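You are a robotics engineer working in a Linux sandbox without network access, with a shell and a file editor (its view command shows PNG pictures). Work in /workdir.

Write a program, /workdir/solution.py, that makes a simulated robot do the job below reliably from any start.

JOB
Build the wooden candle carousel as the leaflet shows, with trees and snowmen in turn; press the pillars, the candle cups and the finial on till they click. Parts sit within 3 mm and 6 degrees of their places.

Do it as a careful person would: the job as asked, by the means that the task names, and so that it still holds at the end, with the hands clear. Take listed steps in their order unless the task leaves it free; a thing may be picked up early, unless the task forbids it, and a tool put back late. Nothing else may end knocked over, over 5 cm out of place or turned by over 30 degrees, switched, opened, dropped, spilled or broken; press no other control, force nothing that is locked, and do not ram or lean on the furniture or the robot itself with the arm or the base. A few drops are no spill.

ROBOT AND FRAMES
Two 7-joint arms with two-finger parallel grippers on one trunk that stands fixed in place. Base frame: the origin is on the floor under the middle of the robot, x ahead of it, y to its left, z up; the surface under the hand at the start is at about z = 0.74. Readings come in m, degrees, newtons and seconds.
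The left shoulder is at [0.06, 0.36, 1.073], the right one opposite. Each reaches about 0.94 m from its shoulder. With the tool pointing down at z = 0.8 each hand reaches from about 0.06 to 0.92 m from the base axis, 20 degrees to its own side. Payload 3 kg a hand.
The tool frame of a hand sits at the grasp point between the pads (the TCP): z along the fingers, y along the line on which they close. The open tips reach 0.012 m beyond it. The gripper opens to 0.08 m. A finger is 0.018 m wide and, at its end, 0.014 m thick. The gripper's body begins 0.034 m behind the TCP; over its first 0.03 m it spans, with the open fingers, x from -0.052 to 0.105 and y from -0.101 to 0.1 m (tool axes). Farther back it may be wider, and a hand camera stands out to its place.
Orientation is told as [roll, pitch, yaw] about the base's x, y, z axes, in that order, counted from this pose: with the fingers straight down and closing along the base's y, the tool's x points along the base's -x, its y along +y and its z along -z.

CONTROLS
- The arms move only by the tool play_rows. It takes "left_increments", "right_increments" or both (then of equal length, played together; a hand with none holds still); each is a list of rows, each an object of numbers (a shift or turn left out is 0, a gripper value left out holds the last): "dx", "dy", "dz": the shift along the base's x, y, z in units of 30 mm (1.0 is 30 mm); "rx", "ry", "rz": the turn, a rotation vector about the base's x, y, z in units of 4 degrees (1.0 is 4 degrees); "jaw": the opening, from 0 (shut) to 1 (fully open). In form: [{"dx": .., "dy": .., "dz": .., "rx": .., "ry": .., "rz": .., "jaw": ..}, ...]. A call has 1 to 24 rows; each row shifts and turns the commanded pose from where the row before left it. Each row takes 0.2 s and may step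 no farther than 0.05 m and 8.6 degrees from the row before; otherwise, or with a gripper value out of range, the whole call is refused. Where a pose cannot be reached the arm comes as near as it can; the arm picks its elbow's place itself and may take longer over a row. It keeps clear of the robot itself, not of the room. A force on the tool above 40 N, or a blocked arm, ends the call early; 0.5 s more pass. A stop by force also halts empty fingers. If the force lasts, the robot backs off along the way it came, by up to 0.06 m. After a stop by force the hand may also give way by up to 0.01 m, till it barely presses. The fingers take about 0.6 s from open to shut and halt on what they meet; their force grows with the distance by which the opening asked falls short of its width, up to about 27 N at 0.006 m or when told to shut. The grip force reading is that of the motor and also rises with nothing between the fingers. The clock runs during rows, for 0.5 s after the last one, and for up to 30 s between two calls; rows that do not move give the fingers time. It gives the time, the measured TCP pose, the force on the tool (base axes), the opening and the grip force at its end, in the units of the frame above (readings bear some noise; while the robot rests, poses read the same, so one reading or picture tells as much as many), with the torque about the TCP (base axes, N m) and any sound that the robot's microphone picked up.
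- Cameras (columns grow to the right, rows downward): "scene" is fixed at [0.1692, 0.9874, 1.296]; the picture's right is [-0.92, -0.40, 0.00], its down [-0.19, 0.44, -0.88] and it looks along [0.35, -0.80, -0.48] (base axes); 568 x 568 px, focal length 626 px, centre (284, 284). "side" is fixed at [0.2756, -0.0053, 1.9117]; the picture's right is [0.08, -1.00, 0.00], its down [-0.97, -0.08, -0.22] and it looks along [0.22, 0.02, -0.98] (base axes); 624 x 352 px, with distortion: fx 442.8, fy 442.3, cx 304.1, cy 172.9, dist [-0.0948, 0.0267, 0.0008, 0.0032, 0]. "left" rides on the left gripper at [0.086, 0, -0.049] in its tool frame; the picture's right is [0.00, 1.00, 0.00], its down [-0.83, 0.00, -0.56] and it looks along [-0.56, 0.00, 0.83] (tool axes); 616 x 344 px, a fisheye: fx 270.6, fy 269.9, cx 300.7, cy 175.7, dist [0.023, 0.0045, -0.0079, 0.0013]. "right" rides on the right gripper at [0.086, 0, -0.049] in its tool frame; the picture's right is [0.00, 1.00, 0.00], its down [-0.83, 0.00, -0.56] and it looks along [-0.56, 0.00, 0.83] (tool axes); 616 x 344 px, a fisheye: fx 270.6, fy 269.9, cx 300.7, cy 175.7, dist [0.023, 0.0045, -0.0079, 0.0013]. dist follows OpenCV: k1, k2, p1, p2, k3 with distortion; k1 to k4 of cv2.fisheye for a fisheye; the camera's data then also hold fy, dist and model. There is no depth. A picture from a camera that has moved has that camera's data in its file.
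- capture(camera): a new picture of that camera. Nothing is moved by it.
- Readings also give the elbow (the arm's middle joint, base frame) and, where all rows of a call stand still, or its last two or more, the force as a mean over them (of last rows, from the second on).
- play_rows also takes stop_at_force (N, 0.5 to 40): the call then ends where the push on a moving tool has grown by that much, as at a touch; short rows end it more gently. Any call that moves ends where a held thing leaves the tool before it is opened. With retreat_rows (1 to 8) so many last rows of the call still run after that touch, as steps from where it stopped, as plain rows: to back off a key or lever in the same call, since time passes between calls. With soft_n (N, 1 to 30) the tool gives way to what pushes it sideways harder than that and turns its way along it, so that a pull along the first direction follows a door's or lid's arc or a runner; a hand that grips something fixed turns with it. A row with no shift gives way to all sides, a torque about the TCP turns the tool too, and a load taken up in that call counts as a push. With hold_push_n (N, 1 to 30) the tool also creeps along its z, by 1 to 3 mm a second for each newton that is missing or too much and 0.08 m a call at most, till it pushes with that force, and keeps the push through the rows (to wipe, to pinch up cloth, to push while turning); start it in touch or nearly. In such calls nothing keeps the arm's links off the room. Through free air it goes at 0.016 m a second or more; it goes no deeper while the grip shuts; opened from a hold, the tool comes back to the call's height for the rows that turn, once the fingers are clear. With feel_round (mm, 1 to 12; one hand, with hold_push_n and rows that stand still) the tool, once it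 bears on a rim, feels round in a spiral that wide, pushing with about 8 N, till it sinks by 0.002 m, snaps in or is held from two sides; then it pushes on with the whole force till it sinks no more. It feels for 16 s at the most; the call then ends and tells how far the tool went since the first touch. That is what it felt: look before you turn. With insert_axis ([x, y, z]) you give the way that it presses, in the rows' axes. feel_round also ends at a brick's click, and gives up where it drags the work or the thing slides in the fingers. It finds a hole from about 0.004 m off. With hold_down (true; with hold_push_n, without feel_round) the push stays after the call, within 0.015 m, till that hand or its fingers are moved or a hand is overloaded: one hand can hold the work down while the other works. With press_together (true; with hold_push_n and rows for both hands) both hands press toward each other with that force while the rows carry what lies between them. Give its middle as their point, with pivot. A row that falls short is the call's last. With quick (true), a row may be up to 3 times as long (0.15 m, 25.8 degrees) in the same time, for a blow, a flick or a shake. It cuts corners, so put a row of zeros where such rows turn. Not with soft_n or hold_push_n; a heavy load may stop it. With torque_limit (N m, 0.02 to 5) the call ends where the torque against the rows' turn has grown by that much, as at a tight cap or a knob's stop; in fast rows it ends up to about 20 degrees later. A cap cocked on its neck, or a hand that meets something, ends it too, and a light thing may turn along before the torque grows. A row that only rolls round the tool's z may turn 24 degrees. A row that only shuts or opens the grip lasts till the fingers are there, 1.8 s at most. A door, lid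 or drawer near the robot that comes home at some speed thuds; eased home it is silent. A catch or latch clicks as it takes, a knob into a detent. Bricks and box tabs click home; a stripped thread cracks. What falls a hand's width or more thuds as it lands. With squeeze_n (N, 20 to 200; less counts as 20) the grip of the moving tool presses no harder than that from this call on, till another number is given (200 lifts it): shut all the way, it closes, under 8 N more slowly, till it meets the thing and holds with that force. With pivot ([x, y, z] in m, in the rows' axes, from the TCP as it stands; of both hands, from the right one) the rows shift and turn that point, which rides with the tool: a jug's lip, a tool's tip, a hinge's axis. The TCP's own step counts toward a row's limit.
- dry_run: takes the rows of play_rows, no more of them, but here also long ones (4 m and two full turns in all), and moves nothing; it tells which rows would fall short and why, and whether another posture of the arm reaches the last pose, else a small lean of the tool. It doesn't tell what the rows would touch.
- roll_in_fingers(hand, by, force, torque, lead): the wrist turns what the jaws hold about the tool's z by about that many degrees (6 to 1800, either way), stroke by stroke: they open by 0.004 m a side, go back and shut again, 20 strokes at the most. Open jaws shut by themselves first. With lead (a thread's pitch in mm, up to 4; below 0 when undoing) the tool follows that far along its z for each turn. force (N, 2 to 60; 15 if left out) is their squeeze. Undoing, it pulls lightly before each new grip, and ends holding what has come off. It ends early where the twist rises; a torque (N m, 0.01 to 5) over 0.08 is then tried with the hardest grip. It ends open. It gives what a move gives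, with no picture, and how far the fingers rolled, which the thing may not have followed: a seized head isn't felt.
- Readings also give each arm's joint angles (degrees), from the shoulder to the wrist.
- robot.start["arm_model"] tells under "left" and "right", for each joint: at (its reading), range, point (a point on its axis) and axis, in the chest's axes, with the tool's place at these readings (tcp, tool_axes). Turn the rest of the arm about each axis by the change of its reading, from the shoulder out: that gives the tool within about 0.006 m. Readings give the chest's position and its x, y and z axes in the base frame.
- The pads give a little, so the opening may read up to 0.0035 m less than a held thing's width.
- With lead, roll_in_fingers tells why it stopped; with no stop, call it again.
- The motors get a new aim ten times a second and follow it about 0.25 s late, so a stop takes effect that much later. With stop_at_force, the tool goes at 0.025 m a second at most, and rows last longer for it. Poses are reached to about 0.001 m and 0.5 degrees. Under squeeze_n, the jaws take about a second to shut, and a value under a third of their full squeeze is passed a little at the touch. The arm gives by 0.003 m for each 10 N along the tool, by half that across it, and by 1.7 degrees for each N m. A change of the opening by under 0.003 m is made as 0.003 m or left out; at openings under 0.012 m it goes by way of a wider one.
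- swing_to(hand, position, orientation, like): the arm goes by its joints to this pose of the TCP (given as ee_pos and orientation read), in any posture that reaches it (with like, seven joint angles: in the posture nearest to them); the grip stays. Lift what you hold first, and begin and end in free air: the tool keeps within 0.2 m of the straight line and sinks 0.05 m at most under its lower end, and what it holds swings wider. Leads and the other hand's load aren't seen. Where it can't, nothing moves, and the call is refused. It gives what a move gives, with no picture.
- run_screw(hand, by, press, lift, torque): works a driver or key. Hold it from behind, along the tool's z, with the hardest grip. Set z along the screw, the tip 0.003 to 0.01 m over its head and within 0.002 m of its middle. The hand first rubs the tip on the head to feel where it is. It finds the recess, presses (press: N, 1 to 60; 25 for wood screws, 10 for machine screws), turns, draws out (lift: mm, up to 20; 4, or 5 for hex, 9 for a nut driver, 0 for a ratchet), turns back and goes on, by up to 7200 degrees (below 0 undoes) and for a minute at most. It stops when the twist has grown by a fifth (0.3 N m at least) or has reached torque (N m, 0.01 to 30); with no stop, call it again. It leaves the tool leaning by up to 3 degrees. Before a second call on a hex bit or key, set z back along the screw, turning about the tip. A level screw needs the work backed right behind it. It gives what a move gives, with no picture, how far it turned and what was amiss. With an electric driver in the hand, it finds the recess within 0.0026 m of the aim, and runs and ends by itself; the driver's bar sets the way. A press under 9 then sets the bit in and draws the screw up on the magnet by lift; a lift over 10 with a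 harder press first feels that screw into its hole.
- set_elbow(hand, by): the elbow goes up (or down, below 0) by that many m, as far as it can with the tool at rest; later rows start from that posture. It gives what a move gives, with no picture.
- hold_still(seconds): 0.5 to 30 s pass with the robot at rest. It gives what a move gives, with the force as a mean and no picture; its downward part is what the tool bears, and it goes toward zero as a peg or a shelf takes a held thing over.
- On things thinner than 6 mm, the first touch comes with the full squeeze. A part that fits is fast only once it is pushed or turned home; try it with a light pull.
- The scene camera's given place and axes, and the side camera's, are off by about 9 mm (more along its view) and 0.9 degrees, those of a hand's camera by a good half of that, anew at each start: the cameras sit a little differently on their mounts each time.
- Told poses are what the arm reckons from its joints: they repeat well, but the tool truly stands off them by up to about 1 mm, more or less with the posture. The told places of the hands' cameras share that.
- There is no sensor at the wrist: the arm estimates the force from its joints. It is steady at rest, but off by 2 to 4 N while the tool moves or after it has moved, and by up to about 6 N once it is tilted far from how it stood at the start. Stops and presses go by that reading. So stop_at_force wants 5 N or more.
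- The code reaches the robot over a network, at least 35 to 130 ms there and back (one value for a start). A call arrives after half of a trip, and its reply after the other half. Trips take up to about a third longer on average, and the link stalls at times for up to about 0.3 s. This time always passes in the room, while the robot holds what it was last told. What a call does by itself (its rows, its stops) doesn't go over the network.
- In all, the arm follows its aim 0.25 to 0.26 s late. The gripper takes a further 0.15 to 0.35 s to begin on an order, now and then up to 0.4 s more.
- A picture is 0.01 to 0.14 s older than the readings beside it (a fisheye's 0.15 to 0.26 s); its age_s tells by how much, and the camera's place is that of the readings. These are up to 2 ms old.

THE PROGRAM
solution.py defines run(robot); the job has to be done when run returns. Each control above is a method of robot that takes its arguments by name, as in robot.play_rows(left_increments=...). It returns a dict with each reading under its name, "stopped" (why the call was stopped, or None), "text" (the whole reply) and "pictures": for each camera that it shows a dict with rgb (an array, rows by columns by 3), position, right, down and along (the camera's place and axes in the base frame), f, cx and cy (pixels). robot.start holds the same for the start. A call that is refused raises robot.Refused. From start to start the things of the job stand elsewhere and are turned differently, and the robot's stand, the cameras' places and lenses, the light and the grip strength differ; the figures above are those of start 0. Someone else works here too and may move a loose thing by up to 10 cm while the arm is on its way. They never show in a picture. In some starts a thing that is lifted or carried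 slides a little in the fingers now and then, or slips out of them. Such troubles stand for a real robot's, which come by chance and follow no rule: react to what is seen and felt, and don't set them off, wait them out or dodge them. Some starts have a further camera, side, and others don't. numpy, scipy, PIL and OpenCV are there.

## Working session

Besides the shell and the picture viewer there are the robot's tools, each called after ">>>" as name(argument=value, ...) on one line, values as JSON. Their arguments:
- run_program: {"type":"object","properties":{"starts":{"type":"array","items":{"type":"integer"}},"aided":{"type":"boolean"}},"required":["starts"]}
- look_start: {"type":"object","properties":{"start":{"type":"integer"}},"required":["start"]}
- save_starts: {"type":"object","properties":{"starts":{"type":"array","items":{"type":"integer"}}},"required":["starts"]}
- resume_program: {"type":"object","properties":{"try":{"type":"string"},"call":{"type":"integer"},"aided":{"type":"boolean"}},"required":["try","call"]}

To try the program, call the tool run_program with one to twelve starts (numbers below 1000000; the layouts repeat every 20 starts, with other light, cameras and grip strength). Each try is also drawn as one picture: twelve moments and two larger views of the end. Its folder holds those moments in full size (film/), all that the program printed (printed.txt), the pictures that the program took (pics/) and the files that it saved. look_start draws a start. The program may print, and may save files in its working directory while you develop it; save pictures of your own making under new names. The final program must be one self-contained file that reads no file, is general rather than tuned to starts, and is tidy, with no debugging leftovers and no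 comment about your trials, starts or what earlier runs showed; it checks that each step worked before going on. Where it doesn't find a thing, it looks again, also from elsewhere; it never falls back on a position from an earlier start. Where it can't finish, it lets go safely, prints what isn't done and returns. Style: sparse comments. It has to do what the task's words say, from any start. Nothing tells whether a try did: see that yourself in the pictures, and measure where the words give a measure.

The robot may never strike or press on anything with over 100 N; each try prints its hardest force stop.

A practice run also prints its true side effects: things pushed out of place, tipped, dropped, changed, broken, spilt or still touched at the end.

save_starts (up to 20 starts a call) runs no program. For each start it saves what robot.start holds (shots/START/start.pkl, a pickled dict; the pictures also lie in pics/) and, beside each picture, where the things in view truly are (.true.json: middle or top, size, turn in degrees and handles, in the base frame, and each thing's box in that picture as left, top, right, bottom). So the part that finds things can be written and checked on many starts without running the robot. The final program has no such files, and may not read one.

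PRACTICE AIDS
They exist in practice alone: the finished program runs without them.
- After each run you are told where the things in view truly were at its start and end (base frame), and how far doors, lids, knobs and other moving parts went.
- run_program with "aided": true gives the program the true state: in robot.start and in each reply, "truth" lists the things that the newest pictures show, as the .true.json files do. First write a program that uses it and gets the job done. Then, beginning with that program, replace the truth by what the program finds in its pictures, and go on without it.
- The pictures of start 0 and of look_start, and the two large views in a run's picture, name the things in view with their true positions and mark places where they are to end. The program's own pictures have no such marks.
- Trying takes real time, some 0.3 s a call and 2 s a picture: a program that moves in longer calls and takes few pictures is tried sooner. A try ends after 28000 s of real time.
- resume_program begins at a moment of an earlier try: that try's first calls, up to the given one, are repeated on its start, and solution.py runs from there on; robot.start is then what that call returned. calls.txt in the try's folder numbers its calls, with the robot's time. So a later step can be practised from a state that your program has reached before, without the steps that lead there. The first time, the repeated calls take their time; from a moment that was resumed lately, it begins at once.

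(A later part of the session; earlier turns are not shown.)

>>> run_program(starts=[306,307,308,310,314,315,316,317])

```text
start 306: the program ran to its end; ended at 1542 s after 809 calls; force stops 0; side effects: none; picture: runs/016_start306/film.png
truly, at the start (base frame, m): carousel base middle [0.423, 0.133, 0.761], turned 80.0 degrees; carousel turntable middle [0.633, 0.142, 0.835], turned -18.0 degrees; wooden snowman middle [0.436, -0.095, 0.77], turned 32.0 degrees; red candle middle [0.538, -0.058, 0.779], turned -87.0 degrees; wooden fir tree middle [0.512, -0.319, 0.771], turned -75.0 degrees; red candle middle [0.541, -0.118, 0.779], turned -87.0 degrees; wooden snowman middle [0.697, -0.068, 0.77], turned 22.0 degrees; red candle middle [0.544, -0.178, 0.779], turned -87.0 degrees; wooden fir tree middle [0.743, -0.243, 0.771], turned 8.0 degrees; red candle middle [0.547, -0.238, 0.779], turned -87.0 degrees; carousel top frame middle [0.705, 0.514, 0.751], turned 67.0 degrees; carousel fan middle [0.408, 0.531, 0.757], turned -46.0 degrees; carousel pillar middle [0.602, -0.055, 0.81], turned -87.0 degrees; candle cup middle [0.463, -0.211, 0.754], turned -180.0 degrees; carousel pillar middle [0.605, -0.115, 0.81], turned -87.0 degrees; candle cup middle [0.407, -0.229, 0.754], turned 83.0 degrees
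truly, at the end (base frame, m): carousel base middle [0.423, 0.133, 0.761], turned 80.0 degrees; carousel turntable middle [0.423, 0.133, 0.86], turned 101.0 degrees; wooden snowman middle [0.392, 0.127, 0.804], turned -175.0 degrees; red candle middle [0.409, 0.046, 0.81], turned -112.0 degrees; wooden fir tree middle [0.429, 0.101, 0.805], turned -74.0 degrees; red candle middle [0.438, 0.22, 0.81], turned -87.0 degrees; wooden snowman middle [0.455, 0.139, 0.804], turned 178.0 degrees; red candle middle [0.511, 0.118, 0.81], turned -75.0 degrees; wooden fir tree middle [0.417, 0.164, 0.805], turned 173.0 degrees; red candle middle [0.336, 0.147, 0.81], turned -77.0 degrees; carousel top frame middle [0.424, 0.133, 0.888], turned -10.0 degrees; carousel fan middle [0.423, 0.133, 0.929], turned -46.0 degrees; carousel pillar middle [0.385, 0.186, 0.825], turned -87.0 degrees; candle cup middle [0.409, 0.046, 0.776], turned -149.0 degrees; carousel pillar middle [0.477, 0.171, 0.825], turned -87.0 degrees; candle cup middle [0.438, 0.219, 0.776], turned 95.0 degrees
dropped; looking again
the cup is not where it was; looking again
dropped; looking again
dropped; looking again
The carousel is built.

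start 307: the program ran to its end; ended at 1540 s after 807 calls; force stops 0; side effects: none; picture: runs/016_start307/film.png
truly, at the start (base frame, m): carousel base middle [0.605, 0.172, 0.761], turned 93.0 degrees; carousel turntable middle [0.711, 0.374, 0.835], turned 100.0 degrees; wooden snowman middle [0.776, 0.173, 0.77], turned -165.0 degrees; red candle middle [0.593, 0.007, 0.779], turned -89.0 degrees; wooden fir tree middle [0.729, -0.061, 0.771], turned 170.0 degrees; red candle middle [0.594, -0.053, 0.779], turned -89.0 degrees; wooden snowman middle [0.421, 0.015, 0.77], turned 5.0 degrees; red candle middle [0.594, -0.113, 0.779], turned -89.0 degrees; wooden fir tree middle [0.461, 0.101, 0.771], turned 11.0 degrees; red candle middle [0.595, -0.173, 0.779], turned -89.0 degrees; carousel top frame middle [0.706, 0.555, 0.751], turned -27.0 degrees; carousel fan middle [0.47, 0.464, 0.757], turned -167.0 degrees; carousel pillar middle [0.657, 0.008, 0.81], turned -89.0 degrees; candle cup middle [0.504, -0.066, 0.754], turned 52.0 degrees; carousel pillar middle [0.658, -0.052, 0.81], turned -89.0 degrees; candle cup middle [0.477, -0.161, 0.754], turned 82.0 degrees
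truly, at the end (base frame, m): carousel base middle [0.604, 0.172, 0.761], turned 92.0 degrees; carousel turntable middle [0.603, 0.172, 0.86], turned -57.0 degrees; wooden snowman middle [0.63, 0.189, 0.804], turned 99.0 degrees; red candle middle [0.515, 0.168, 0.81], turned -127.0 degrees; wooden fir tree middle [0.621, 0.145, 0.805], turned 166.0 degrees; red candle middle [0.608, 0.083, 0.81], turned -89.0 degrees; wooden snowman middle [0.577, 0.154, 0.804], turned -163.0 degrees; red candle middle [0.691, 0.175, 0.81], turned -99.0 degrees; wooden fir tree middle [0.586, 0.198, 0.805], turned 178.0 degrees; red candle middle [0.6, 0.26, 0.81], turned -89.0 degrees; carousel top frame middle [0.604, 0.172, 0.888], turned -87.0 degrees; carousel fan middle [0.603, 0.172, 0.929], turned -178.0 degrees; carousel pillar middle [0.652, 0.127, 0.825], turned -90.0 degrees; candle cup middle [0.6, 0.26, 0.776], turned -47.0 degrees; carousel pillar middle [0.648, 0.22, 0.825], turned -78.0 degrees; candle cup middle [0.692, 0.175, 0.776], turned 107.0 degrees
dropped; looking again
dropped; looking again
dropped; looking again
The carousel is built.

start 308: the program ran to its end; ended at 1552 s after 838 calls; force stops 0; side effects: none; picture: runs/016_start308/film.png
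truly, at the start (base frame, m): carousel base middle [0.692, 0.177, 0.761], turned -113.0 degrees; carousel turntable middle [0.764, 0.401, 0.835], turned -80.0 degrees; wooden snowman middle [0.565, -0.101, 0.77], turned -91.0 degrees; red candle middle [0.678, -0.01, 0.779], turned -90.0 degrees; wooden fir tree middle [0.833, -0.172, 0.771], turned 172.0 degrees; red candle middle [0.678, -0.07, 0.779], turned -90.0 degrees; wooden snowman middle [0.465, -0.006, 0.77], turned 63.0 degrees; red candle middle [0.678, -0.13, 0.779], turned -90.0 degrees; wooden fir tree middle [0.613, -0.07, 0.771], turned -25.0 degrees; red candle middle [0.678, -0.19, 0.779], turned -90.0 degrees; carousel top frame middle [0.774, 0.639, 0.751], turned -131.0 degrees; carousel fan middle [0.538, 0.554, 0.757], turned 144.0 degrees; carousel pillar middle [0.742, -0.01, 0.81], turned -90.0 degrees; candle cup middle [0.494, 0.058, 0.754], turned -159.0 degrees; carousel pillar middle [0.742, -0.07, 0.81], turned -90.0 degrees; candle cup middle [0.486, -0.069, 0.754], turned 64.0 degrees
truly, at the end (base frame, m): carousel base middle [0.691, 0.177, 0.761], turned -113.0 degrees; carousel turntable middle [0.691, 0.177, 0.86], turned 159.0 degrees; wooden snowman middle [0.661, 0.189, 0.804], turned 136.0 degrees; red candle middle [0.773, 0.143, 0.81], turned -102.0 degrees; wooden fir tree middle [0.68, 0.148, 0.805], turned 117.0 degrees; red candle middle [0.61, 0.212, 0.81], turned -66.0 degrees; wooden snowman middle [0.721, 0.166, 0.804], turned -10.0 degrees; red candle middle [0.726, 0.259, 0.81], turned -138.0 degrees; wooden fir tree middle [0.702, 0.207, 0.805], turned -21.0 degrees; red candle middle [0.657, 0.096, 0.81], turned -89.0 degrees; carousel top frame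 middle [0.691, 0.177, 0.888], turned -113.0 degrees; carousel fan middle [0.691, 0.177, 0.929], turned 145.0 degrees; carousel pillar middle [0.667, 0.238, 0.825], turned -91.0 degrees; candle cup middle [0.726, 0.258, 0.776], turned -145.0 degrees; carousel pillar middle [0.753, 0.202, 0.825], turned -173.0 degrees; candle cup middle [0.772, 0.143, 0.776], turned 64.0 degrees
the right arm finds no way; looking again
the right arm finds no way; looking again
dropped; looking again
dropped; looking again
dropped; looking again
The carousel is built.

start 310: the program ran to its end; ended at 1794 s after 924 calls; force stops 0; side effects: none; picture: runs/016_start310/film.png
truly, at the start (base frame, m): carousel base middle [0.676, 0.097, 0.761], turned -88.0 degrees; carousel turntable middle [0.808, 0.297, 0.835], turned 87.0 degrees; wooden snowman middle [0.823, -0.229, 0.77], turned 109.0 degrees; red candle middle [0.678, -0.11, 0.779], turned -90.0 degrees; wooden fir tree middle [0.52, -0.449, 0.771], turned 10.0 degrees; red candle middle [0.678, -0.17, 0.779], turned -90.0 degrees; wooden snowman middle [0.469, 0.01, 0.77], turned 23.0 degrees; red candle middle [0.678, -0.23, 0.779], turned -90.0 degrees; wooden fir tree middle [0.541, -0.201, 0.771], turned -120.0 degrees; red candle middle [0.678, -0.29, 0.779], turned -90.0 degrees; carousel top frame middle [0.797, 0.476, 0.751], turned 91.0 degrees; carousel fan middle [0.605, 0.513, 0.757], turned 178.0 degrees; carousel pillar middle [0.742, -0.11, 0.81], turned -90.0 degrees; candle cup middle [0.521, 0.066, 0.754], turned -81.0 degrees; carousel pillar middle [0.742, -0.17, 0.81], turned -90.0 degrees; candle cup middle [0.506, -0.128, 0.754], turned 126.0 degrees
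truly, at the end (base frame, m): carousel base middle [0.657, 0.098, 0.761], turned -66.0 degrees; carousel turntable middle [0.657, 0.098, 0.86], turned -173.0 degrees; wooden snowman middle [0.661, 0.067, 0.804], turned 77.0 degrees; red candle middle [0.577, 0.062, 0.81], turned -90.0 degrees; wooden fir tree middle [0.689, 0.102, 0.805], turned 110.0 degrees; red candle middle [0.737, 0.134, 0.81], turned -79.0 degrees; wooden snowman middle [0.653, 0.13, 0.804], turned 48.0 degrees; red candle middle [0.621, 0.178, 0.81], turned -157.0 degrees; wooden fir tree middle [0.625, 0.094, 0.805], turned -20.0 degrees; red candle middle [0.694, 0.018, 0.81], turned -90.0 degrees; carousel top frame middle [0.657, 0.098, 0.888], turned 24.0 degrees; carousel fan middle [0.657, 0.098, 0.929], turned -176.0 degrees; carousel pillar middle [0.681, 0.16, 0.825], turned -125.0 degrees; candle cup middle [0.621, 0.178, 0.776], turned -179.0 degrees; carousel pillar middle [0.634, 0.036, 0.825], turned -89.0 degrees; candle cup middle [0.737, 0.135, 0.776], turned 130.0 degrees
dropped; looking again
dropped; looking again
dropped; looking again
the candle was missed; looking again
the candle is not in the fingers as it should be; looking again
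The carousel is built.

start 314: the program ran to its end; ended at 1196 s after 656 calls; force stops 0; side effects: none; picture: runs/016_start314/film.png
truly, at the start (base frame, m): carousel base middle [0.555, 0.205, 0.761], turned -88.0 degrees; carousel turntable middle [0.697, 0.401, 0.835], turned -65.0 degrees; wooden snowman middle [0.661, -0.283, 0.77], turned 5.0 degrees; red candle middle [0.572, -0.012, 0.779], turned -92.0 degrees; wooden fir tree middle [0.48, 0.022, 0.771], turned -41.0 degrees; red candle middle [0.571, -0.072, 0.779], turned -92.0 degrees; wooden snowman middle [0.732, 0.114, 0.77], turned 149.0 degrees; red candle middle [0.569, -0.131, 0.779], turned -92.0 degrees; wooden fir tree middle [0.739, -0.015, 0.771], turned -4.0 degrees; red candle middle [0.567, -0.191, 0.779], turned -92.0 degrees; carousel top frame middle [0.69, 0.588, 0.751], turned 179.0 degrees; carousel fan middle [0.465, 0.517, 0.757], turned 43.0 degrees; carousel pillar middle [0.636, -0.013, 0.81], turned -92.0 degrees; candle cup middle [0.383, -0.062, 0.754], turned 78.0 degrees; carousel pillar middle [0.635, -0.073, 0.81], turned -92.0 degrees; candle cup middle [0.496, -0.163, 0.754], turned -46.0 degrees
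truly, at the end (base frame, m): carousel base middle [0.554, 0.204, 0.761], turned -87.0 degrees; carousel turntable middle [0.554, 0.204, 0.86], turned 93.0 degrees; wooden snowman middle [0.552, 0.236, 0.804], turned 165.0 degrees; red candle middle [0.466, 0.199, 0.81], turned -68.0 degrees; wooden fir tree middle [0.522, 0.202, 0.805], turned 119.0 degrees; red candle middle [0.643, 0.209, 0.81], turned -87.0 degrees; wooden snowman middle [0.556, 0.172, 0.804], turned -125.0 degrees; red candle middle [0.559, 0.116, 0.81], turned -104.0 degrees; wooden fir tree middle [0.586, 0.206, 0.805], turned -76.0 degrees; red candle middle [0.549, 0.293, 0.81], turned -91.0 degrees; carousel top frame middle [0.555, 0.205, 0.888], turned 93.0 degrees; carousel fan middle [0.554, 0.204, 0.929], turned 45.0 degrees; carousel pillar middle [0.51, 0.155, 0.825], turned -90.0 degrees; candle cup middle [0.559, 0.116, 0.776], turned 20.0 degrees; carousel pillar middle [0.505, 0.248, 0.825], turned -92.0 degrees; candle cup middle [0.642, 0.209, 0.776], turned -43.0 degrees
dropped; looking again
The carousel is built.

start 315: the program ran to its end; ended at 1629 s after 866 calls; force stops 0; side effects: none; picture: runs/016_start315/film.png
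truly, at the start (base frame, m): carousel base middle [0.612, 0.023, 0.761], turned -78.0 degrees; carousel turntable middle [0.732, 0.281, 0.835], turned -93.0 degrees; wooden snowman middle [0.43, -0.02, 0.77], turned 138.0 degrees; red candle middle [0.658, -0.175, 0.779], turned -94.0 degrees; wooden fir tree middle [0.848, -0.358, 0.771], turned -110.0 degrees; red candle middle [0.654, -0.235, 0.779], turned -94.0 degrees; wooden snowman middle [0.497, -0.173, 0.77], turned 146.0 degrees; red candle middle [0.649, -0.295, 0.779], turned -94.0 degrees; wooden fir tree middle [0.448, -0.138, 0.771], turned -160.0 degrees; red candle middle [0.644, -0.355, 0.779], turned -94.0 degrees; carousel top frame middle [0.854, 0.421, 0.751], turned -68.0 degrees; carousel fan middle [0.486, 0.451, 0.757], turned -41.0 degrees; carousel pillar middle [0.722, -0.18, 0.81], turned -94.0 degrees; candle cup middle [0.431, -0.271, 0.754], turned -45.0 degrees; carousel pillar middle [0.718, -0.24, 0.81], turned -94.0 degrees; candle cup middle [0.453, -0.375, 0.754], turned -167.0 degrees
truly, at the end (base frame, m): carousel base middle [0.612, 0.024, 0.761], turned -78.0 degrees; carousel turntable middle [0.612, 0.024, 0.86], turned 6.0 degrees; wooden snowman middle [0.58, 0.02, 0.804], turned -100.0 degrees; red candle middle [0.594, 0.11, 0.81], turned -155.0 degrees; wooden fir tree middle [0.616, -0.008, 0.805], turned -63.0 degrees; red candle middle [0.525, 0.005, 0.81], turned -154.0 degrees; wooden snowman middle [0.643, 0.027, 0.804], turned -123.0 degrees; red candle middle [0.63, -0.062, 0.81], turned -95.0 degrees; wooden fir tree middle [0.608, 0.055, 0.805], turned -47.0 degrees; red candle middle [0.698, 0.042, 0.81], turned -70.0 degrees; carousel top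 frame middle [0.612, 0.024, 0.888], turned -168.0 degrees; carousel fan middle [0.611, 0.023, 0.929], turned -40.0 degrees; carousel pillar middle [0.648, 0.079, 0.825], turned -93.0 degrees; candle cup middle [0.698, 0.042, 0.776], turned 175.0 degrees; carousel pillar middle [0.667, -0.012, 0.825], turned -97.0 degrees; candle cup middle [0.594, 0.11, 0.776], turned 166.0 degrees
dropped; looking again
dropped; looking again
dropped; looking again
the left arm stopped: stopped in row 6 (left hand): the held thing left the tool; the commanded pose is now the measured one; looking again
the cup is not in the fingers as it should be; looking again
The carousel is built.

start 316: the program ran to its end; ended at 1639 s after 810 calls; force stops 0; side effects: none; picture: runs/016_start316/film.png
truly, at the start (base frame, m): carousel base middle [0.684, 0.087, 0.761], turned -94.0 degrees; carousel turntable middle [0.819, 0.285, 0.835], turned 148.0 degrees; wooden snowman middle [0.484, -0.031, 0.77], turned -103.0 degrees; red candle middle [0.61, -0.158, 0.779], turned -91.0 degrees; wooden fir tree middle [0.817, -0.155, 0.771], turned -91.0 degrees; red candle middle [0.609, -0.218, 0.779], turned -91.0 degrees; wooden snowman middle [0.844, -0.023, 0.77], turned -39.0 degrees; red candle middle [0.608, -0.278, 0.779], turned -91.0 degrees; wooden fir tree middle [0.539, -0.34, 0.771], turned -95.0 degrees; red candle middle [0.608, -0.338, 0.779], turned -91.0 degrees; carousel top frame middle [0.814, 0.476, 0.751], turned -172.0 degrees; carousel fan middle [0.564, 0.456, 0.757], turned 150.0 degrees; carousel pillar middle [0.674, -0.158, 0.81], turned -91.0 degrees; candle cup middle [0.722, -0.089, 0.754], turned -56.0 degrees; carousel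 pillar middle [0.673, -0.218, 0.81], turned -91.0 degrees; candle cup middle [0.522, 0.058, 0.754], turned -83.0 degrees
truly, at the end (base frame, m): carousel base middle [0.648, 0.082, 0.761], turned -83.0 degrees; carousel turntable middle [0.647, 0.082, 0.86], turned 85.0 degrees; wooden snowman middle [0.798, 0.258, 0.75], turned 69.0 degrees; red candle middle [0.61, -0.158, 0.779], turned -91.0 degrees; wooden fir tree middle [0.679, 0.079, 0.805], turned 162.0 degrees; red candle middle [0.609, -0.218, 0.779], turned -91.0 degrees; wooden snowman middle [0.844, -0.023, 0.77], turned -39.0 degrees; red candle middle [0.608, -0.278, 0.779], turned -91.0 degrees; wooden fir tree middle [0.616, 0.085, 0.805], turned -148.0 degrees; red candle middle [0.608, -0.338, 0.779], turned -91.0 degrees; carousel top frame middle [0.814, 0.476, 0.751], turned -172.0 degrees; carousel fan middle [0.564, 0.456, 0.757], turned 150.0 degrees; carousel pillar middle [0.674, -0.158, 0.81], turned -91.0 degrees; candle cup middle [0.722, -0.089, 0.754], turned -56.0 degrees; carousel pillar middle [0.673, -0.218, 0.81], turned -91.0 degrees; candle cup middle [0.522, 0.058, 0.754], turned -83.0 degrees
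dropped; looking again
the snowman was missed; looking again
the snowman was missed; looking again
dropped; looking again
the carousel is not where it was; looking again
the snowman is not where it was; looking again
the right arm finds no way; looking again
the right arm finds no way; looking again
the right arm finds no way; looking again
the right arm finds no way; looking again
the right arm finds no way; looking again
the right arm finds no way; looking again
the right arm finds no way; looking again
Not done: tree and snowman, pillar, cup, candle, frame, fan, finial

start 317: the program ran to its end; ended at 1138 s after 623 calls; force stops 0; side effects: none; picture: runs/016_start317/film.png
truly, at the start (base frame, m): carousel base middle [0.564, 0.13, 0.761], turned -95.0 degrees; carousel turntable middle [0.648, 0.343, 0.835], turned -103.0 degrees; wooden snowman middle [0.383, 0.266, 0.77], turned 27.0 degrees; red candle middle [0.578, -0.06, 0.779], turned -90.0 degrees; wooden fir tree middle [0.735, -0.221, 0.771], turned 33.0 degrees; red candle middle [0.578, -0.12, 0.779], turned -90.0 degrees; wooden snowman middle [0.389, 0.069, 0.77], turned -123.0 degrees; red candle middle [0.578, -0.18, 0.779], turned -90.0 degrees; wooden fir tree middle [0.513, -0.125, 0.771], turned -47.0 degrees; red candle middle [0.578, -0.24, 0.779], turned -90.0 degrees; carousel top frame middle [0.726, 0.521, 0.751], turned -89.0 degrees; carousel fan middle [0.448, 0.566, 0.757], turned -151.0 degrees; carousel pillar middle [0.642, -0.06, 0.81], turned -90.0 degrees; candle cup middle [0.489, -0.287, 0.754], turned -144.0 degrees; carousel pillar middle [0.642, -0.12, 0.81], turned -90.0 degrees; candle cup middle [0.502, -0.357, 0.754], turned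 -84.0 degrees
truly, at the end (base frame, m): carousel base middle [0.564, 0.13, 0.761], turned -95.0 degrees; carousel turntable middle [0.565, 0.13, 0.86], turned -161.0 degrees; wooden snowman middle [0.595, 0.14, 0.804], turned -24.0 degrees; red candle middle [0.476, 0.138, 0.81], turned -66.0 degrees; wooden fir tree middle [0.575, 0.1, 0.805], turned 22.0 degrees; red candle middle [0.652, 0.122, 0.81], turned -66.0 degrees; wooden snowman middle [0.534, 0.119, 0.804], turned 131.0 degrees; red candle middle [0.572, 0.218, 0.81], turned -90.0 degrees; wooden fir tree middle [0.554, 0.16, 0.805], turned -130.0 degrees; red candle middle [0.556, 0.042, 0.81], turned -114.0 degrees; carousel top frame middle [0.565, 0.131, 0.888], turned 175.0 degrees; carousel fan middle [0.565, 0.129, 0.929], turned -151.0 degrees; carousel pillar middle [0.522, 0.18, 0.825], turned -89.0 degrees; candle cup middle [0.557, 0.042, 0.776], turned 145.0 degrees; carousel pillar middle [0.615, 0.172, 0.825], turned -89.0 degrees; candle cup middle [0.477, 0.138, 0.776], turned 169.0 degrees
The carousel is built.
```

```bash
cd /workdir; python3 lg.py 016_start316 | cut -c1-400; python3 lg.py 016_start308 | grep -E "!!|GRIP" | cut -c1-300;  python3 lg.py 016_start310 | grep -E "!!|GRIP| ex " | cut -c1-300; python3 lg.py 016_start315 | grep -E "!!|GRIP| ex " | cut -c1-300
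```

```text
016_start316
 #1
   ex 4 <562 238 751 tip84 -2> [0.99 <562 237 750 tip84 -1> 0.99 <562 237 750 tip84 -1> 0.99 <562 237 750 tip84 -1>]
220 l finial c1.4 p-16/-17: #27
248 l turntable c0.4 p-8/-8: #29 P-0.4 C0.9 [0.4 -0.3 -1.5] 0.2
280 l snowman c0.7 p-36/-36: #34 !thud !! DROP snowman r32 h144 !! dropped
   ex 4 <673 146 777 tip96 164> [0.79 <673 146 776 tip94 163> 0.78 <673 146 776 tip95 163> 0.28 <643 140 766 tip114 84>]
   ex 4 <668 286 749 tip84 43> [1.00 <668 286 750 tip84 43> 0.99 <668 286 750 tip84 43> 0.99 <668 286 750 tip84 43>]
432 r snowman c6.1 p40/0: GRIP31 #54 !! the snowman was missed
   ex 4 <680 149 777 tip96 176> [0.76 <680 148 776 tip95 176> 0.76 <680 148 776 tip95 176> 0.21 <648 146 819 tip155 166>]
550 r snowman c10.5 p28/0: GRIP55 #69 !! the snowman was missed
   ex 4 <683 142 776 tip95 166> [0.80 <683 142 776 tip95 165> 0.80 <683 142 776 tip95 166> 0.21 <675 142 762 tip56 164>]
667 l snowman c8.6 p0/0: GRIP43 #84 h.34 SLID0.7 [-0.3 -0.3 -5.2] [4.6 1.5 0.3]
706 r tree c2.4 p-36/-36: #86 !thud !! DROP tree r32 h171 !! dropped turn-2.75 turn8.90
   ex 4 <656 50 775 tip1 39> [0.75 <656 50 776 tip0 62> 0.75 <656 50 775 tip0 101> 0.75 <656 50 775 tip0 69>]
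   ex 4 <820 239 755 tip96 139> [0.83 <820 239 754 tip95 139> 0.83 <820 239 754 tip95 139> 0.83 <820 239 754 tip95 139>]
857 r tree c4.6 p-36/-36: #106 turn5.84 t.19 !! the carousel is not where it was turn-12.30 turn-5.78
   ex 4 <539 262 742 tip0 -0> [0.77 <539 262 741 tip0 -19> 0.77 <539 262 741 tip0 -0> 0.76 <539 262 741 tip0 0>]
983 l tree c0.5 p-36/-36: #123 t.47 P0.2 C0.8 [0.2 0.3 1.2] 0.1
1030 r tree c2.1 p-36/-36: #128 h.38 SLID0.9 [0.4 0.3 -10.4] [1.6 -1.6 -0.3] t.64 P1.0 C0.8 [-0.4 -0.0 0.9] 0.3 t.59
1088 r snowman c4.3 p-36/-36: #135 at0.23 !! the snowman is not where it was !! the right arm finds no way !! the right arm finds no way !! the right arm finds no way !! the right arm finds no way !! the right arm finds no way !! the right arm finds no way !! the right arm finds no way
 #1 !! the right arm finds no way !! the right arm finds no way
499 l tree c3.0 p-33/-33: #64 !! DROP tree r33 h82 !! dropped
659 r tree c1.4 p-33/-33: #80 !! DROP tree r84 h54 !! dropped
1300 l frame c1.6 p-16/-16: #157 !! DROP frame r212 h118 !! dropped
   ex 4 <542 245 750 tip84 179> [0.99 <542 245 750 tip83 179> 0.99 <542 245 750 tip83 179> 0.99 <542 245 750 tip83 179>]
795 r candle c0.4 p-16/-16: #98 !! DROP candle r203 h43 !! dropped
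   ex 4 <773 -162 748 tip90 -0> [0.69 <774 -161 748 tip90 -0> 0.69 <774 -161 748 tip90 -0> 0.69 <774 -161 748 tip90 -0>]
949 r candle c0.5 p-8/-8: #119 !! DROP candle r128 h59 !! dropped
1174 l candle c2.5 p40/-50: #143 !! DROP candle r88 h90 !! dropped
   ex 4 <628 181 801 tip125 12> [0.94 <628 181 801 tip124 12> 0.93 <628 181 801 tip124 12> 0.79 <674 191 768 tip55 -167>]
1311 l candle c13.7 p40/0: GRIP40 #159 !! the candle was missed
   ex 4 <616 423 748 tip90 0> [0.90 <616 424 749 tip90 0> 0.90 <616 424 749 tip90 0> 0.89 <616 424 749 tip90 0>]
1426 l candle c12.2 p0/0: GRIP46 #174 h.13 SLID0.2 [-0.3 -0.1 -5.5] [-1.6 22.0 -0.3] !! the candle is not in the fingers as it should be
   ex 5 <596 512 741 tip0 49> [1.00 <597 512 741 tip0 49> 1.00 <597 512 741 tip0 4> 1.00 <597 512 741 tip0 4>]
   ex 4 <501 -110 749 tip91 -25> [0.92 <501 -110 748 tip90 -25> 0.92 <501 -110 747 tip89 -25> 0.92 <501 -110 748 tip90 -25>]
   ex 4 <656 181 749 tip84 166> [0.93 <656 181 750 tip84 165> 0.92 <656 181 750 tip83 165> 0.92 <656 181 750 tip84 165>]
299 l snowman c0.9 p-36/-36: #37 !! DROP snowman r41 h199 !! dropped
   ex 4 <636 78 775 tip95 105> [0.81 <636 78 775 tip95 105> 0.81 <636 78 775 tip95 105> 0.43 <635 79 752 tip79 105>]
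   ex 4 <557 258 749 tip84 -179> [0.99 <557 258 749 tip84 -179> 0.99 <557 258 749 tip83 -179> 0.99 <557 258 749 tip83 -179>]
441 l snowman c3.5 p0/0: GRIP31 #57
569 r tree c2.3 p-33/-33: #71 !! DROP tree r33 h82 !! dropped
910 l cup c3.8 p24/24: #118 !! DROP cup r123 h136 !! dropped
1007 l cup c4.5 p24/24: #130 !stopped in row 6 (left hand): the held thing left the tool;  !! the left arm stopped: stopped in row 6 (left hand): the held thing 
1104 l cup c4.7 p24/24: #142 at0.36 h.31 !! the cup is not in the fingers as it should be
   ex 4 <502 -184 741 tip0 -0> [0.81 <495 -176 749 tip64 -47> 0.64 <512 -194 760 tip112 132> 0.48 <502 -184 741 tip0 0>]
```

```bash
cd /workdir; ls; wc -l src/*.py; awk '$1>1080' runs/016_start316/log.txt | cut -c1-220 | head -60
```

```text
_all.py
build.py
cal7.pkl
cal7_left.npy
cal7_right.npy
cam.py
colsamples.pkl
crop.py
dev.py
devnote.py
dropcfg.py
drops.py
ed.py
lg.py
m1.py
m2.py
m3.py
m4.py
mkres.py
mont.py
mounts6.pkl
o1.txt
o2.txt
off.py
pics
res.py
runs
shots
solution.py
src
src_008
src_009
src_011
src_015
start0
sv.py
t1.py
t10.py
t11.py
t12.py
t13.py
t14.py
t15.py
t16.py
t17.py
t18.py
t19.py
t2.py
t20.py
t21.py
t22.py
t23.py
t24.py
t25.py
t26.py
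t27.py
t28.py
t3.py
t4.py
t5.py
t6.py
t7.py
t8.py
t9.py
tb.py
tr.py
v
world100.pkl
world101.pkl
world102.pkl
world103.pkl
world104.pkl
world105.pkl
world106.pkl
world107.pkl
world108.pkl
world109.pkl
world110.pkl
world111.pkl
world112.pkl
world113.pkl
world114.pkl
world115.pkl
world116.pkl
world117.pkl
world118.pkl
world119.pkl
world128.pkl
world130.pkl
xlib.py
   43 src/a_head.py
  298 src/b_shapes.py
  365 src/c_vision.py
  297 src/d_arm.py
  207 src/e_plan.py
  758 src/f_job.py
 1968 total
1082.5   play r 14  [647.5 82.5 933.1|0.0 -0.2 -36.1] F [0.00 -0.10 0.50] w4.4 q [51 43 -19 77 14 62 66]   
1083.7   play r 1  [647.5 82.5 933.1|0.0 -0.2 -36.1] F [0.00 0.20 0.40] w30.4 q [51 43 -19 77 14 62 66]   
1085.9   play r 8  [647.8 82.6 983.1|0.0 -0.2 -36.1] F [0.90 0.40 -0.80] w30.4 q [50 40 -19 74 13 67 67]   
1085.9 picture 134
1085.9 turn -0.03 [0.57 0.61 0.59 0.72 0.75 0.72 0.54 0.55 0.56] <turntable 647.5 81.9 764.9 tip0.0 -5.7>
1085.9 track 0.59 <base 650.2 85.0 739.6 tip0.0 96.7 S>
1088.0   play r 0 elbow [647.7 82.6 983.0|0.0 -0.2 -36.1] F [0.60 0.30 -1.00] w30.4 q [50 40 -19 74 13 67 67]   [right hand out of reach, approached as far as the arm can]
1088.0 dry right ok
1088.0 move cost 4.3 right <snowman 843.0 -22.5 741.6 tip0.0 0.0> pick [843.0 -22.5 777.6|0.0 -36.0 0.0] -> <snowman 644.4 50.0 772.9 tip0.0 0.0> place [644.4 50.0 808.9|0.0 -36.0 84.0]
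1089.0   play r 0 elbow [647.7 82.6 983.0|0.0 -0.2 -36.1] F [0.70 0.20 -0.80] w30.4 q [50 40 -19 74 13 67 67]   [right hand out of reach, approached as far as the arm can]
1092.7   play r 15  [843.3 -22.7 838.3|0.1 -36.0 0.1] F [0.40 -0.60 -0.60] w37.4 q [37 65 -20 67 -2 19 35]   
1093.8   play r 0 elbow [843.6 -22.9 837.9|0.0 -36.0 0.1] F [-0.30 0.80 -1.80] w37.4 q [32 64 -14 66 -15 20 42]   [right hand out of reach, approached as far as the arm can]
1093.8 picture 135
1093.8 at pick 0.23 <snowman 843.0 -22.5 741.6 tip0.0 0.0> <snowman 843.4 -23.4 741.0 tip0.0 0.0>
1093.8 TROUBLE the snowman is not where it was
1094.9   play l 1  [419.0 661.0 1099.8|0.0 -0.6 -0.3] F [0.00 0.20 0.40] w37.7 q [-10 -17 -28 131 -8 64 -34]   
1097.7   play r 11  [843.6 -22.5 1001.5|0.2 -35.9 0.1] F [1.70 -0.80 -2.00] w37.4 q [32 48 -11 70 -14 31 36]   
1102.3   play r 20  [426.3 -379.5 1086.2|0.0 9.9 0.1] F [0.20 -1.50 0.10] w80.1 q [11 -27 -13 141 -6 75 2]   
1103.2   play r 0 elbow [426.4 -379.5 1086.3|0.0 9.9 0.1] F [0.10 -1.60 0.00] w80.1 q [11 -27 -13 141 -6 75 2]   [right hand out of reach, approached as far as the arm can]
1103.2 picture 136
1104.4   play r 0 elbow [426.4 -379.5 1086.3|0.0 9.9 0.1] F [0.10 -1.40 0.30] w80.1 q [11 -27 -13 141 -6 75 2]   [right hand out of reach, approached as far as the arm can]
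1108.0   play r 15  [634.0 -339.6 1093.6|0.1 5.4 79.9] F [0.80 -0.30 -0.10] w80.1 q [19 5 -16 109 -4 68 -75]   
1108.9   play r 0 elbow [634.0 -339.6 1093.6|0.1 5.4 79.9] F [1.00 -0.20 -0.20] w80.1 q [19 5 -16 109 -4 68 -75]   [right hand out of reach, approached as far as the arm can]
1108.9 picture 137
1110.0   play r 0 elbow [634.0 -339.6 1093.6|0.1 5.4 79.9] F [1.00 -0.10 -0.20] w80.1 q [19 5 -16 109 -4 68 -75]   [right hand out of reach, approached as far as the arm can]
1113.7   play r 15  [637.4 -200.2 1069.3|-0.1 24.8 -0.1] F [0.80 0.80 1.40] w80.1 q [28 27 -18 80 12 99 9]   
1114.6   play r 0 elbow [637.4 -200.2 1069.4|-0.1 24.8 0.0] F [0.90 0.80 1.20] w80.1 q [28 27 -18 80 12 99 9]   [right hand out of reach, approached as far as the arm can]
1114.6 picture 138
1115.7   play r 0 elbow [637.4 -200.2 1069.4|-0.1 24.8 0.0] F [0.90 0.70 1.30] w80.1 q [28 27 -18 80 12 99 9]   [right hand out of reach, approached as far as the arm can]
1119.0   play r 13  [624.0 -86.4 1081.1|-0.1 15.1 -70.0] F [1.90 -1.00 -0.20] w80.1 q [41 14 -21 100 22 68 82]   
1119.9   play r 0 elbow [624.0 -86.4 1081.1|-0.1 15.1 -69.9] F [1.90 -1.00 -0.10] w80.1 q [41 14 -21 100 22 68 82]   [right hand out of reach, approached as far as the arm can]
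1119.9 picture 139
1121.0   play r 0 elbow [624.0 -86.4 1081.1|-0.1 15.1 -69.9] F [1.90 -1.00 -0.10] w80.1 q [41 14 -21 100 22 68 82]   [right hand out of reach, approached as far as the arm can]
1124.2   play r 13  [436.4 -79.9 1086.4|0.3 9.8 -0.1] F [0.70 0.30 0.20] w80.1 q [47 -10 -12 126 4 72 34]   
1124.2 picture 140
1128.9   play r 19  [419.9 -660.1 1100.0|0.5 -0.1 0.1] F [0.20 1.40 -0.20] w80.1 q [26 -30 -58 129 -26 70 -19]   
1130.3   play r 0 elbow [420.1 -660.1 1099.7|0.5 -0.1 0.1] F [0.90 0.20 -0.10] w80.1 q [1 -19 -38 130 -12 66 -30]   [right hand out of reach, approached as far as the arm can]
1132.3   play r 0 swing [420.2 -659.8 1149.8|-0.1 -0.3 0.2] F [0.20 -0.30 0.40] w80.1 q [-39 -16 0 125 0 71 -40]   
1133.2   play l 0 elbow [419.0 661.0 1099.7|0.0 -0.6 -0.3] F [-0.90 0.30 0.30] w37.7 q [-10 -17 -28 131 -8 64 -34]   [left hand out of reach, approached as far as the arm can]
1135.4   play l 8  [420.4 550.3 1080.6|-0.1 15.3 0.2] F [-0.20 0.20 0.10] w80.1 q [-6 -17 -18 133 -11 78 -18]   
1136.3   play l 0 elbow [420.5 550.4 1080.6|-0.1 15.3 0.2] F [-0.10 0.20 0.10] w80.1 q [-6 -17 -18 132 -11 78 -18]   [left hand out of reach, approached as far as the arm can]
1136.3 picture 141
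1137.5   play l 0 elbow [420.5 550.4 1080.6|-0.1 15.3 0.2] F [-0.10 0.10 0.10] w80.1 q [-6 -17 -18 132 -11 78 -18]   [left hand out of reach, approached as far as the arm can]
1141.1   play l 15  [633.5 498.7 1093.6|0.2 5.0 -80.1] F [-0.40 0.30 -0.50] w80.1 q [2 6 -15 108 -4 66 -91]   
1142.0   play l 0 elbow [633.5 498.7 1093.7|0.2 5.0 -80.1] F [-0.50 0.30 -0.60] w80.1 q [2 6 -15 108 -4 66 -91]   [left hand out of reach, approached as far as the arm can]
1142.0 picture 142
1143.1   play l 0 elbow [633.5 498.7 1093.7|0.2 5.0 -80.1] F [-0.30 0.40 -0.50] w80.1 q [2 6 -15 108 -4 66 -91]   [left hand out of reach, approached as far as the arm can]
1146.8   play l 15  [637.4 380.4 1069.0|0.0 25.0 0.0] F [-0.20 1.70 1.30] w80.1 q [14 23 -19 86 5 97 -6]   
1147.7   play l 0 elbow [637.4 380.4 1069.1|0.0 25.0 0.0] F [-0.40 1.50 1.30] w80.1 q [14 23 -19 86 5 97 -6]   [left hand out of reach, approached as far as the arm can]
1147.7 picture 143
1148.8   play l 0 elbow [637.4 380.4 1069.1|0.0 25.0 0.0] F [-0.50 1.60 1.30] w80.1 q [14 23 -19 86 5 97 -6]   [left hand out of reach, approached as far as the arm can]
1152.1   play l 13  [603.1 215.8 1080.7|-0.1 15.2 70.0] F [-1.00 0.50 -1.50] w80.1 q [26 4 -16 113 17 67 73]   
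1153.0   play l 0 elbow [603.1 215.8 1080.7|-0.1 15.2 69.9] F [-1.00 0.40 -1.70] w80.1 q [26 4 -16 113 17 67 73]   [left hand out of reach, approached as far as the arm can]
1153.0 picture 144
1154.1   play l 0 elbow [603.1 215.8 1080.7|-0.1 15.2 69.9] F [-1.20 0.60 -1.70] w80.1 q [26 4 -16 113 17 67 73]   [left hand out of reach, approached as far as the arm can]
1157.3   play l 13  [437.2 200.4 1086.4|0.0 9.7 0.4] F [0.10 0.90 -0.10] w80.1 q [35 -20 -12 135 0 73 24]   
1158.2   play l 0 elbow [437.3 200.4 1086.4|0.0 9.7 0.4] F [0.50 1.00 -0.10] w80.1 q [35 -20 -12 135 0 73 24]   [left hand out of reach, approached as far as the arm can]
1158.2 picture 145
1158.2 turn -0.01 [0.83 0.81] <base 646.9 82.3 742.3 tip0.0 96.7>
1158.2 turn 0.03 [0.73 0.70 0.70 0.73 0.70] <turntable 646.9 82.2 767.4 tip0.0 -5.5>
```

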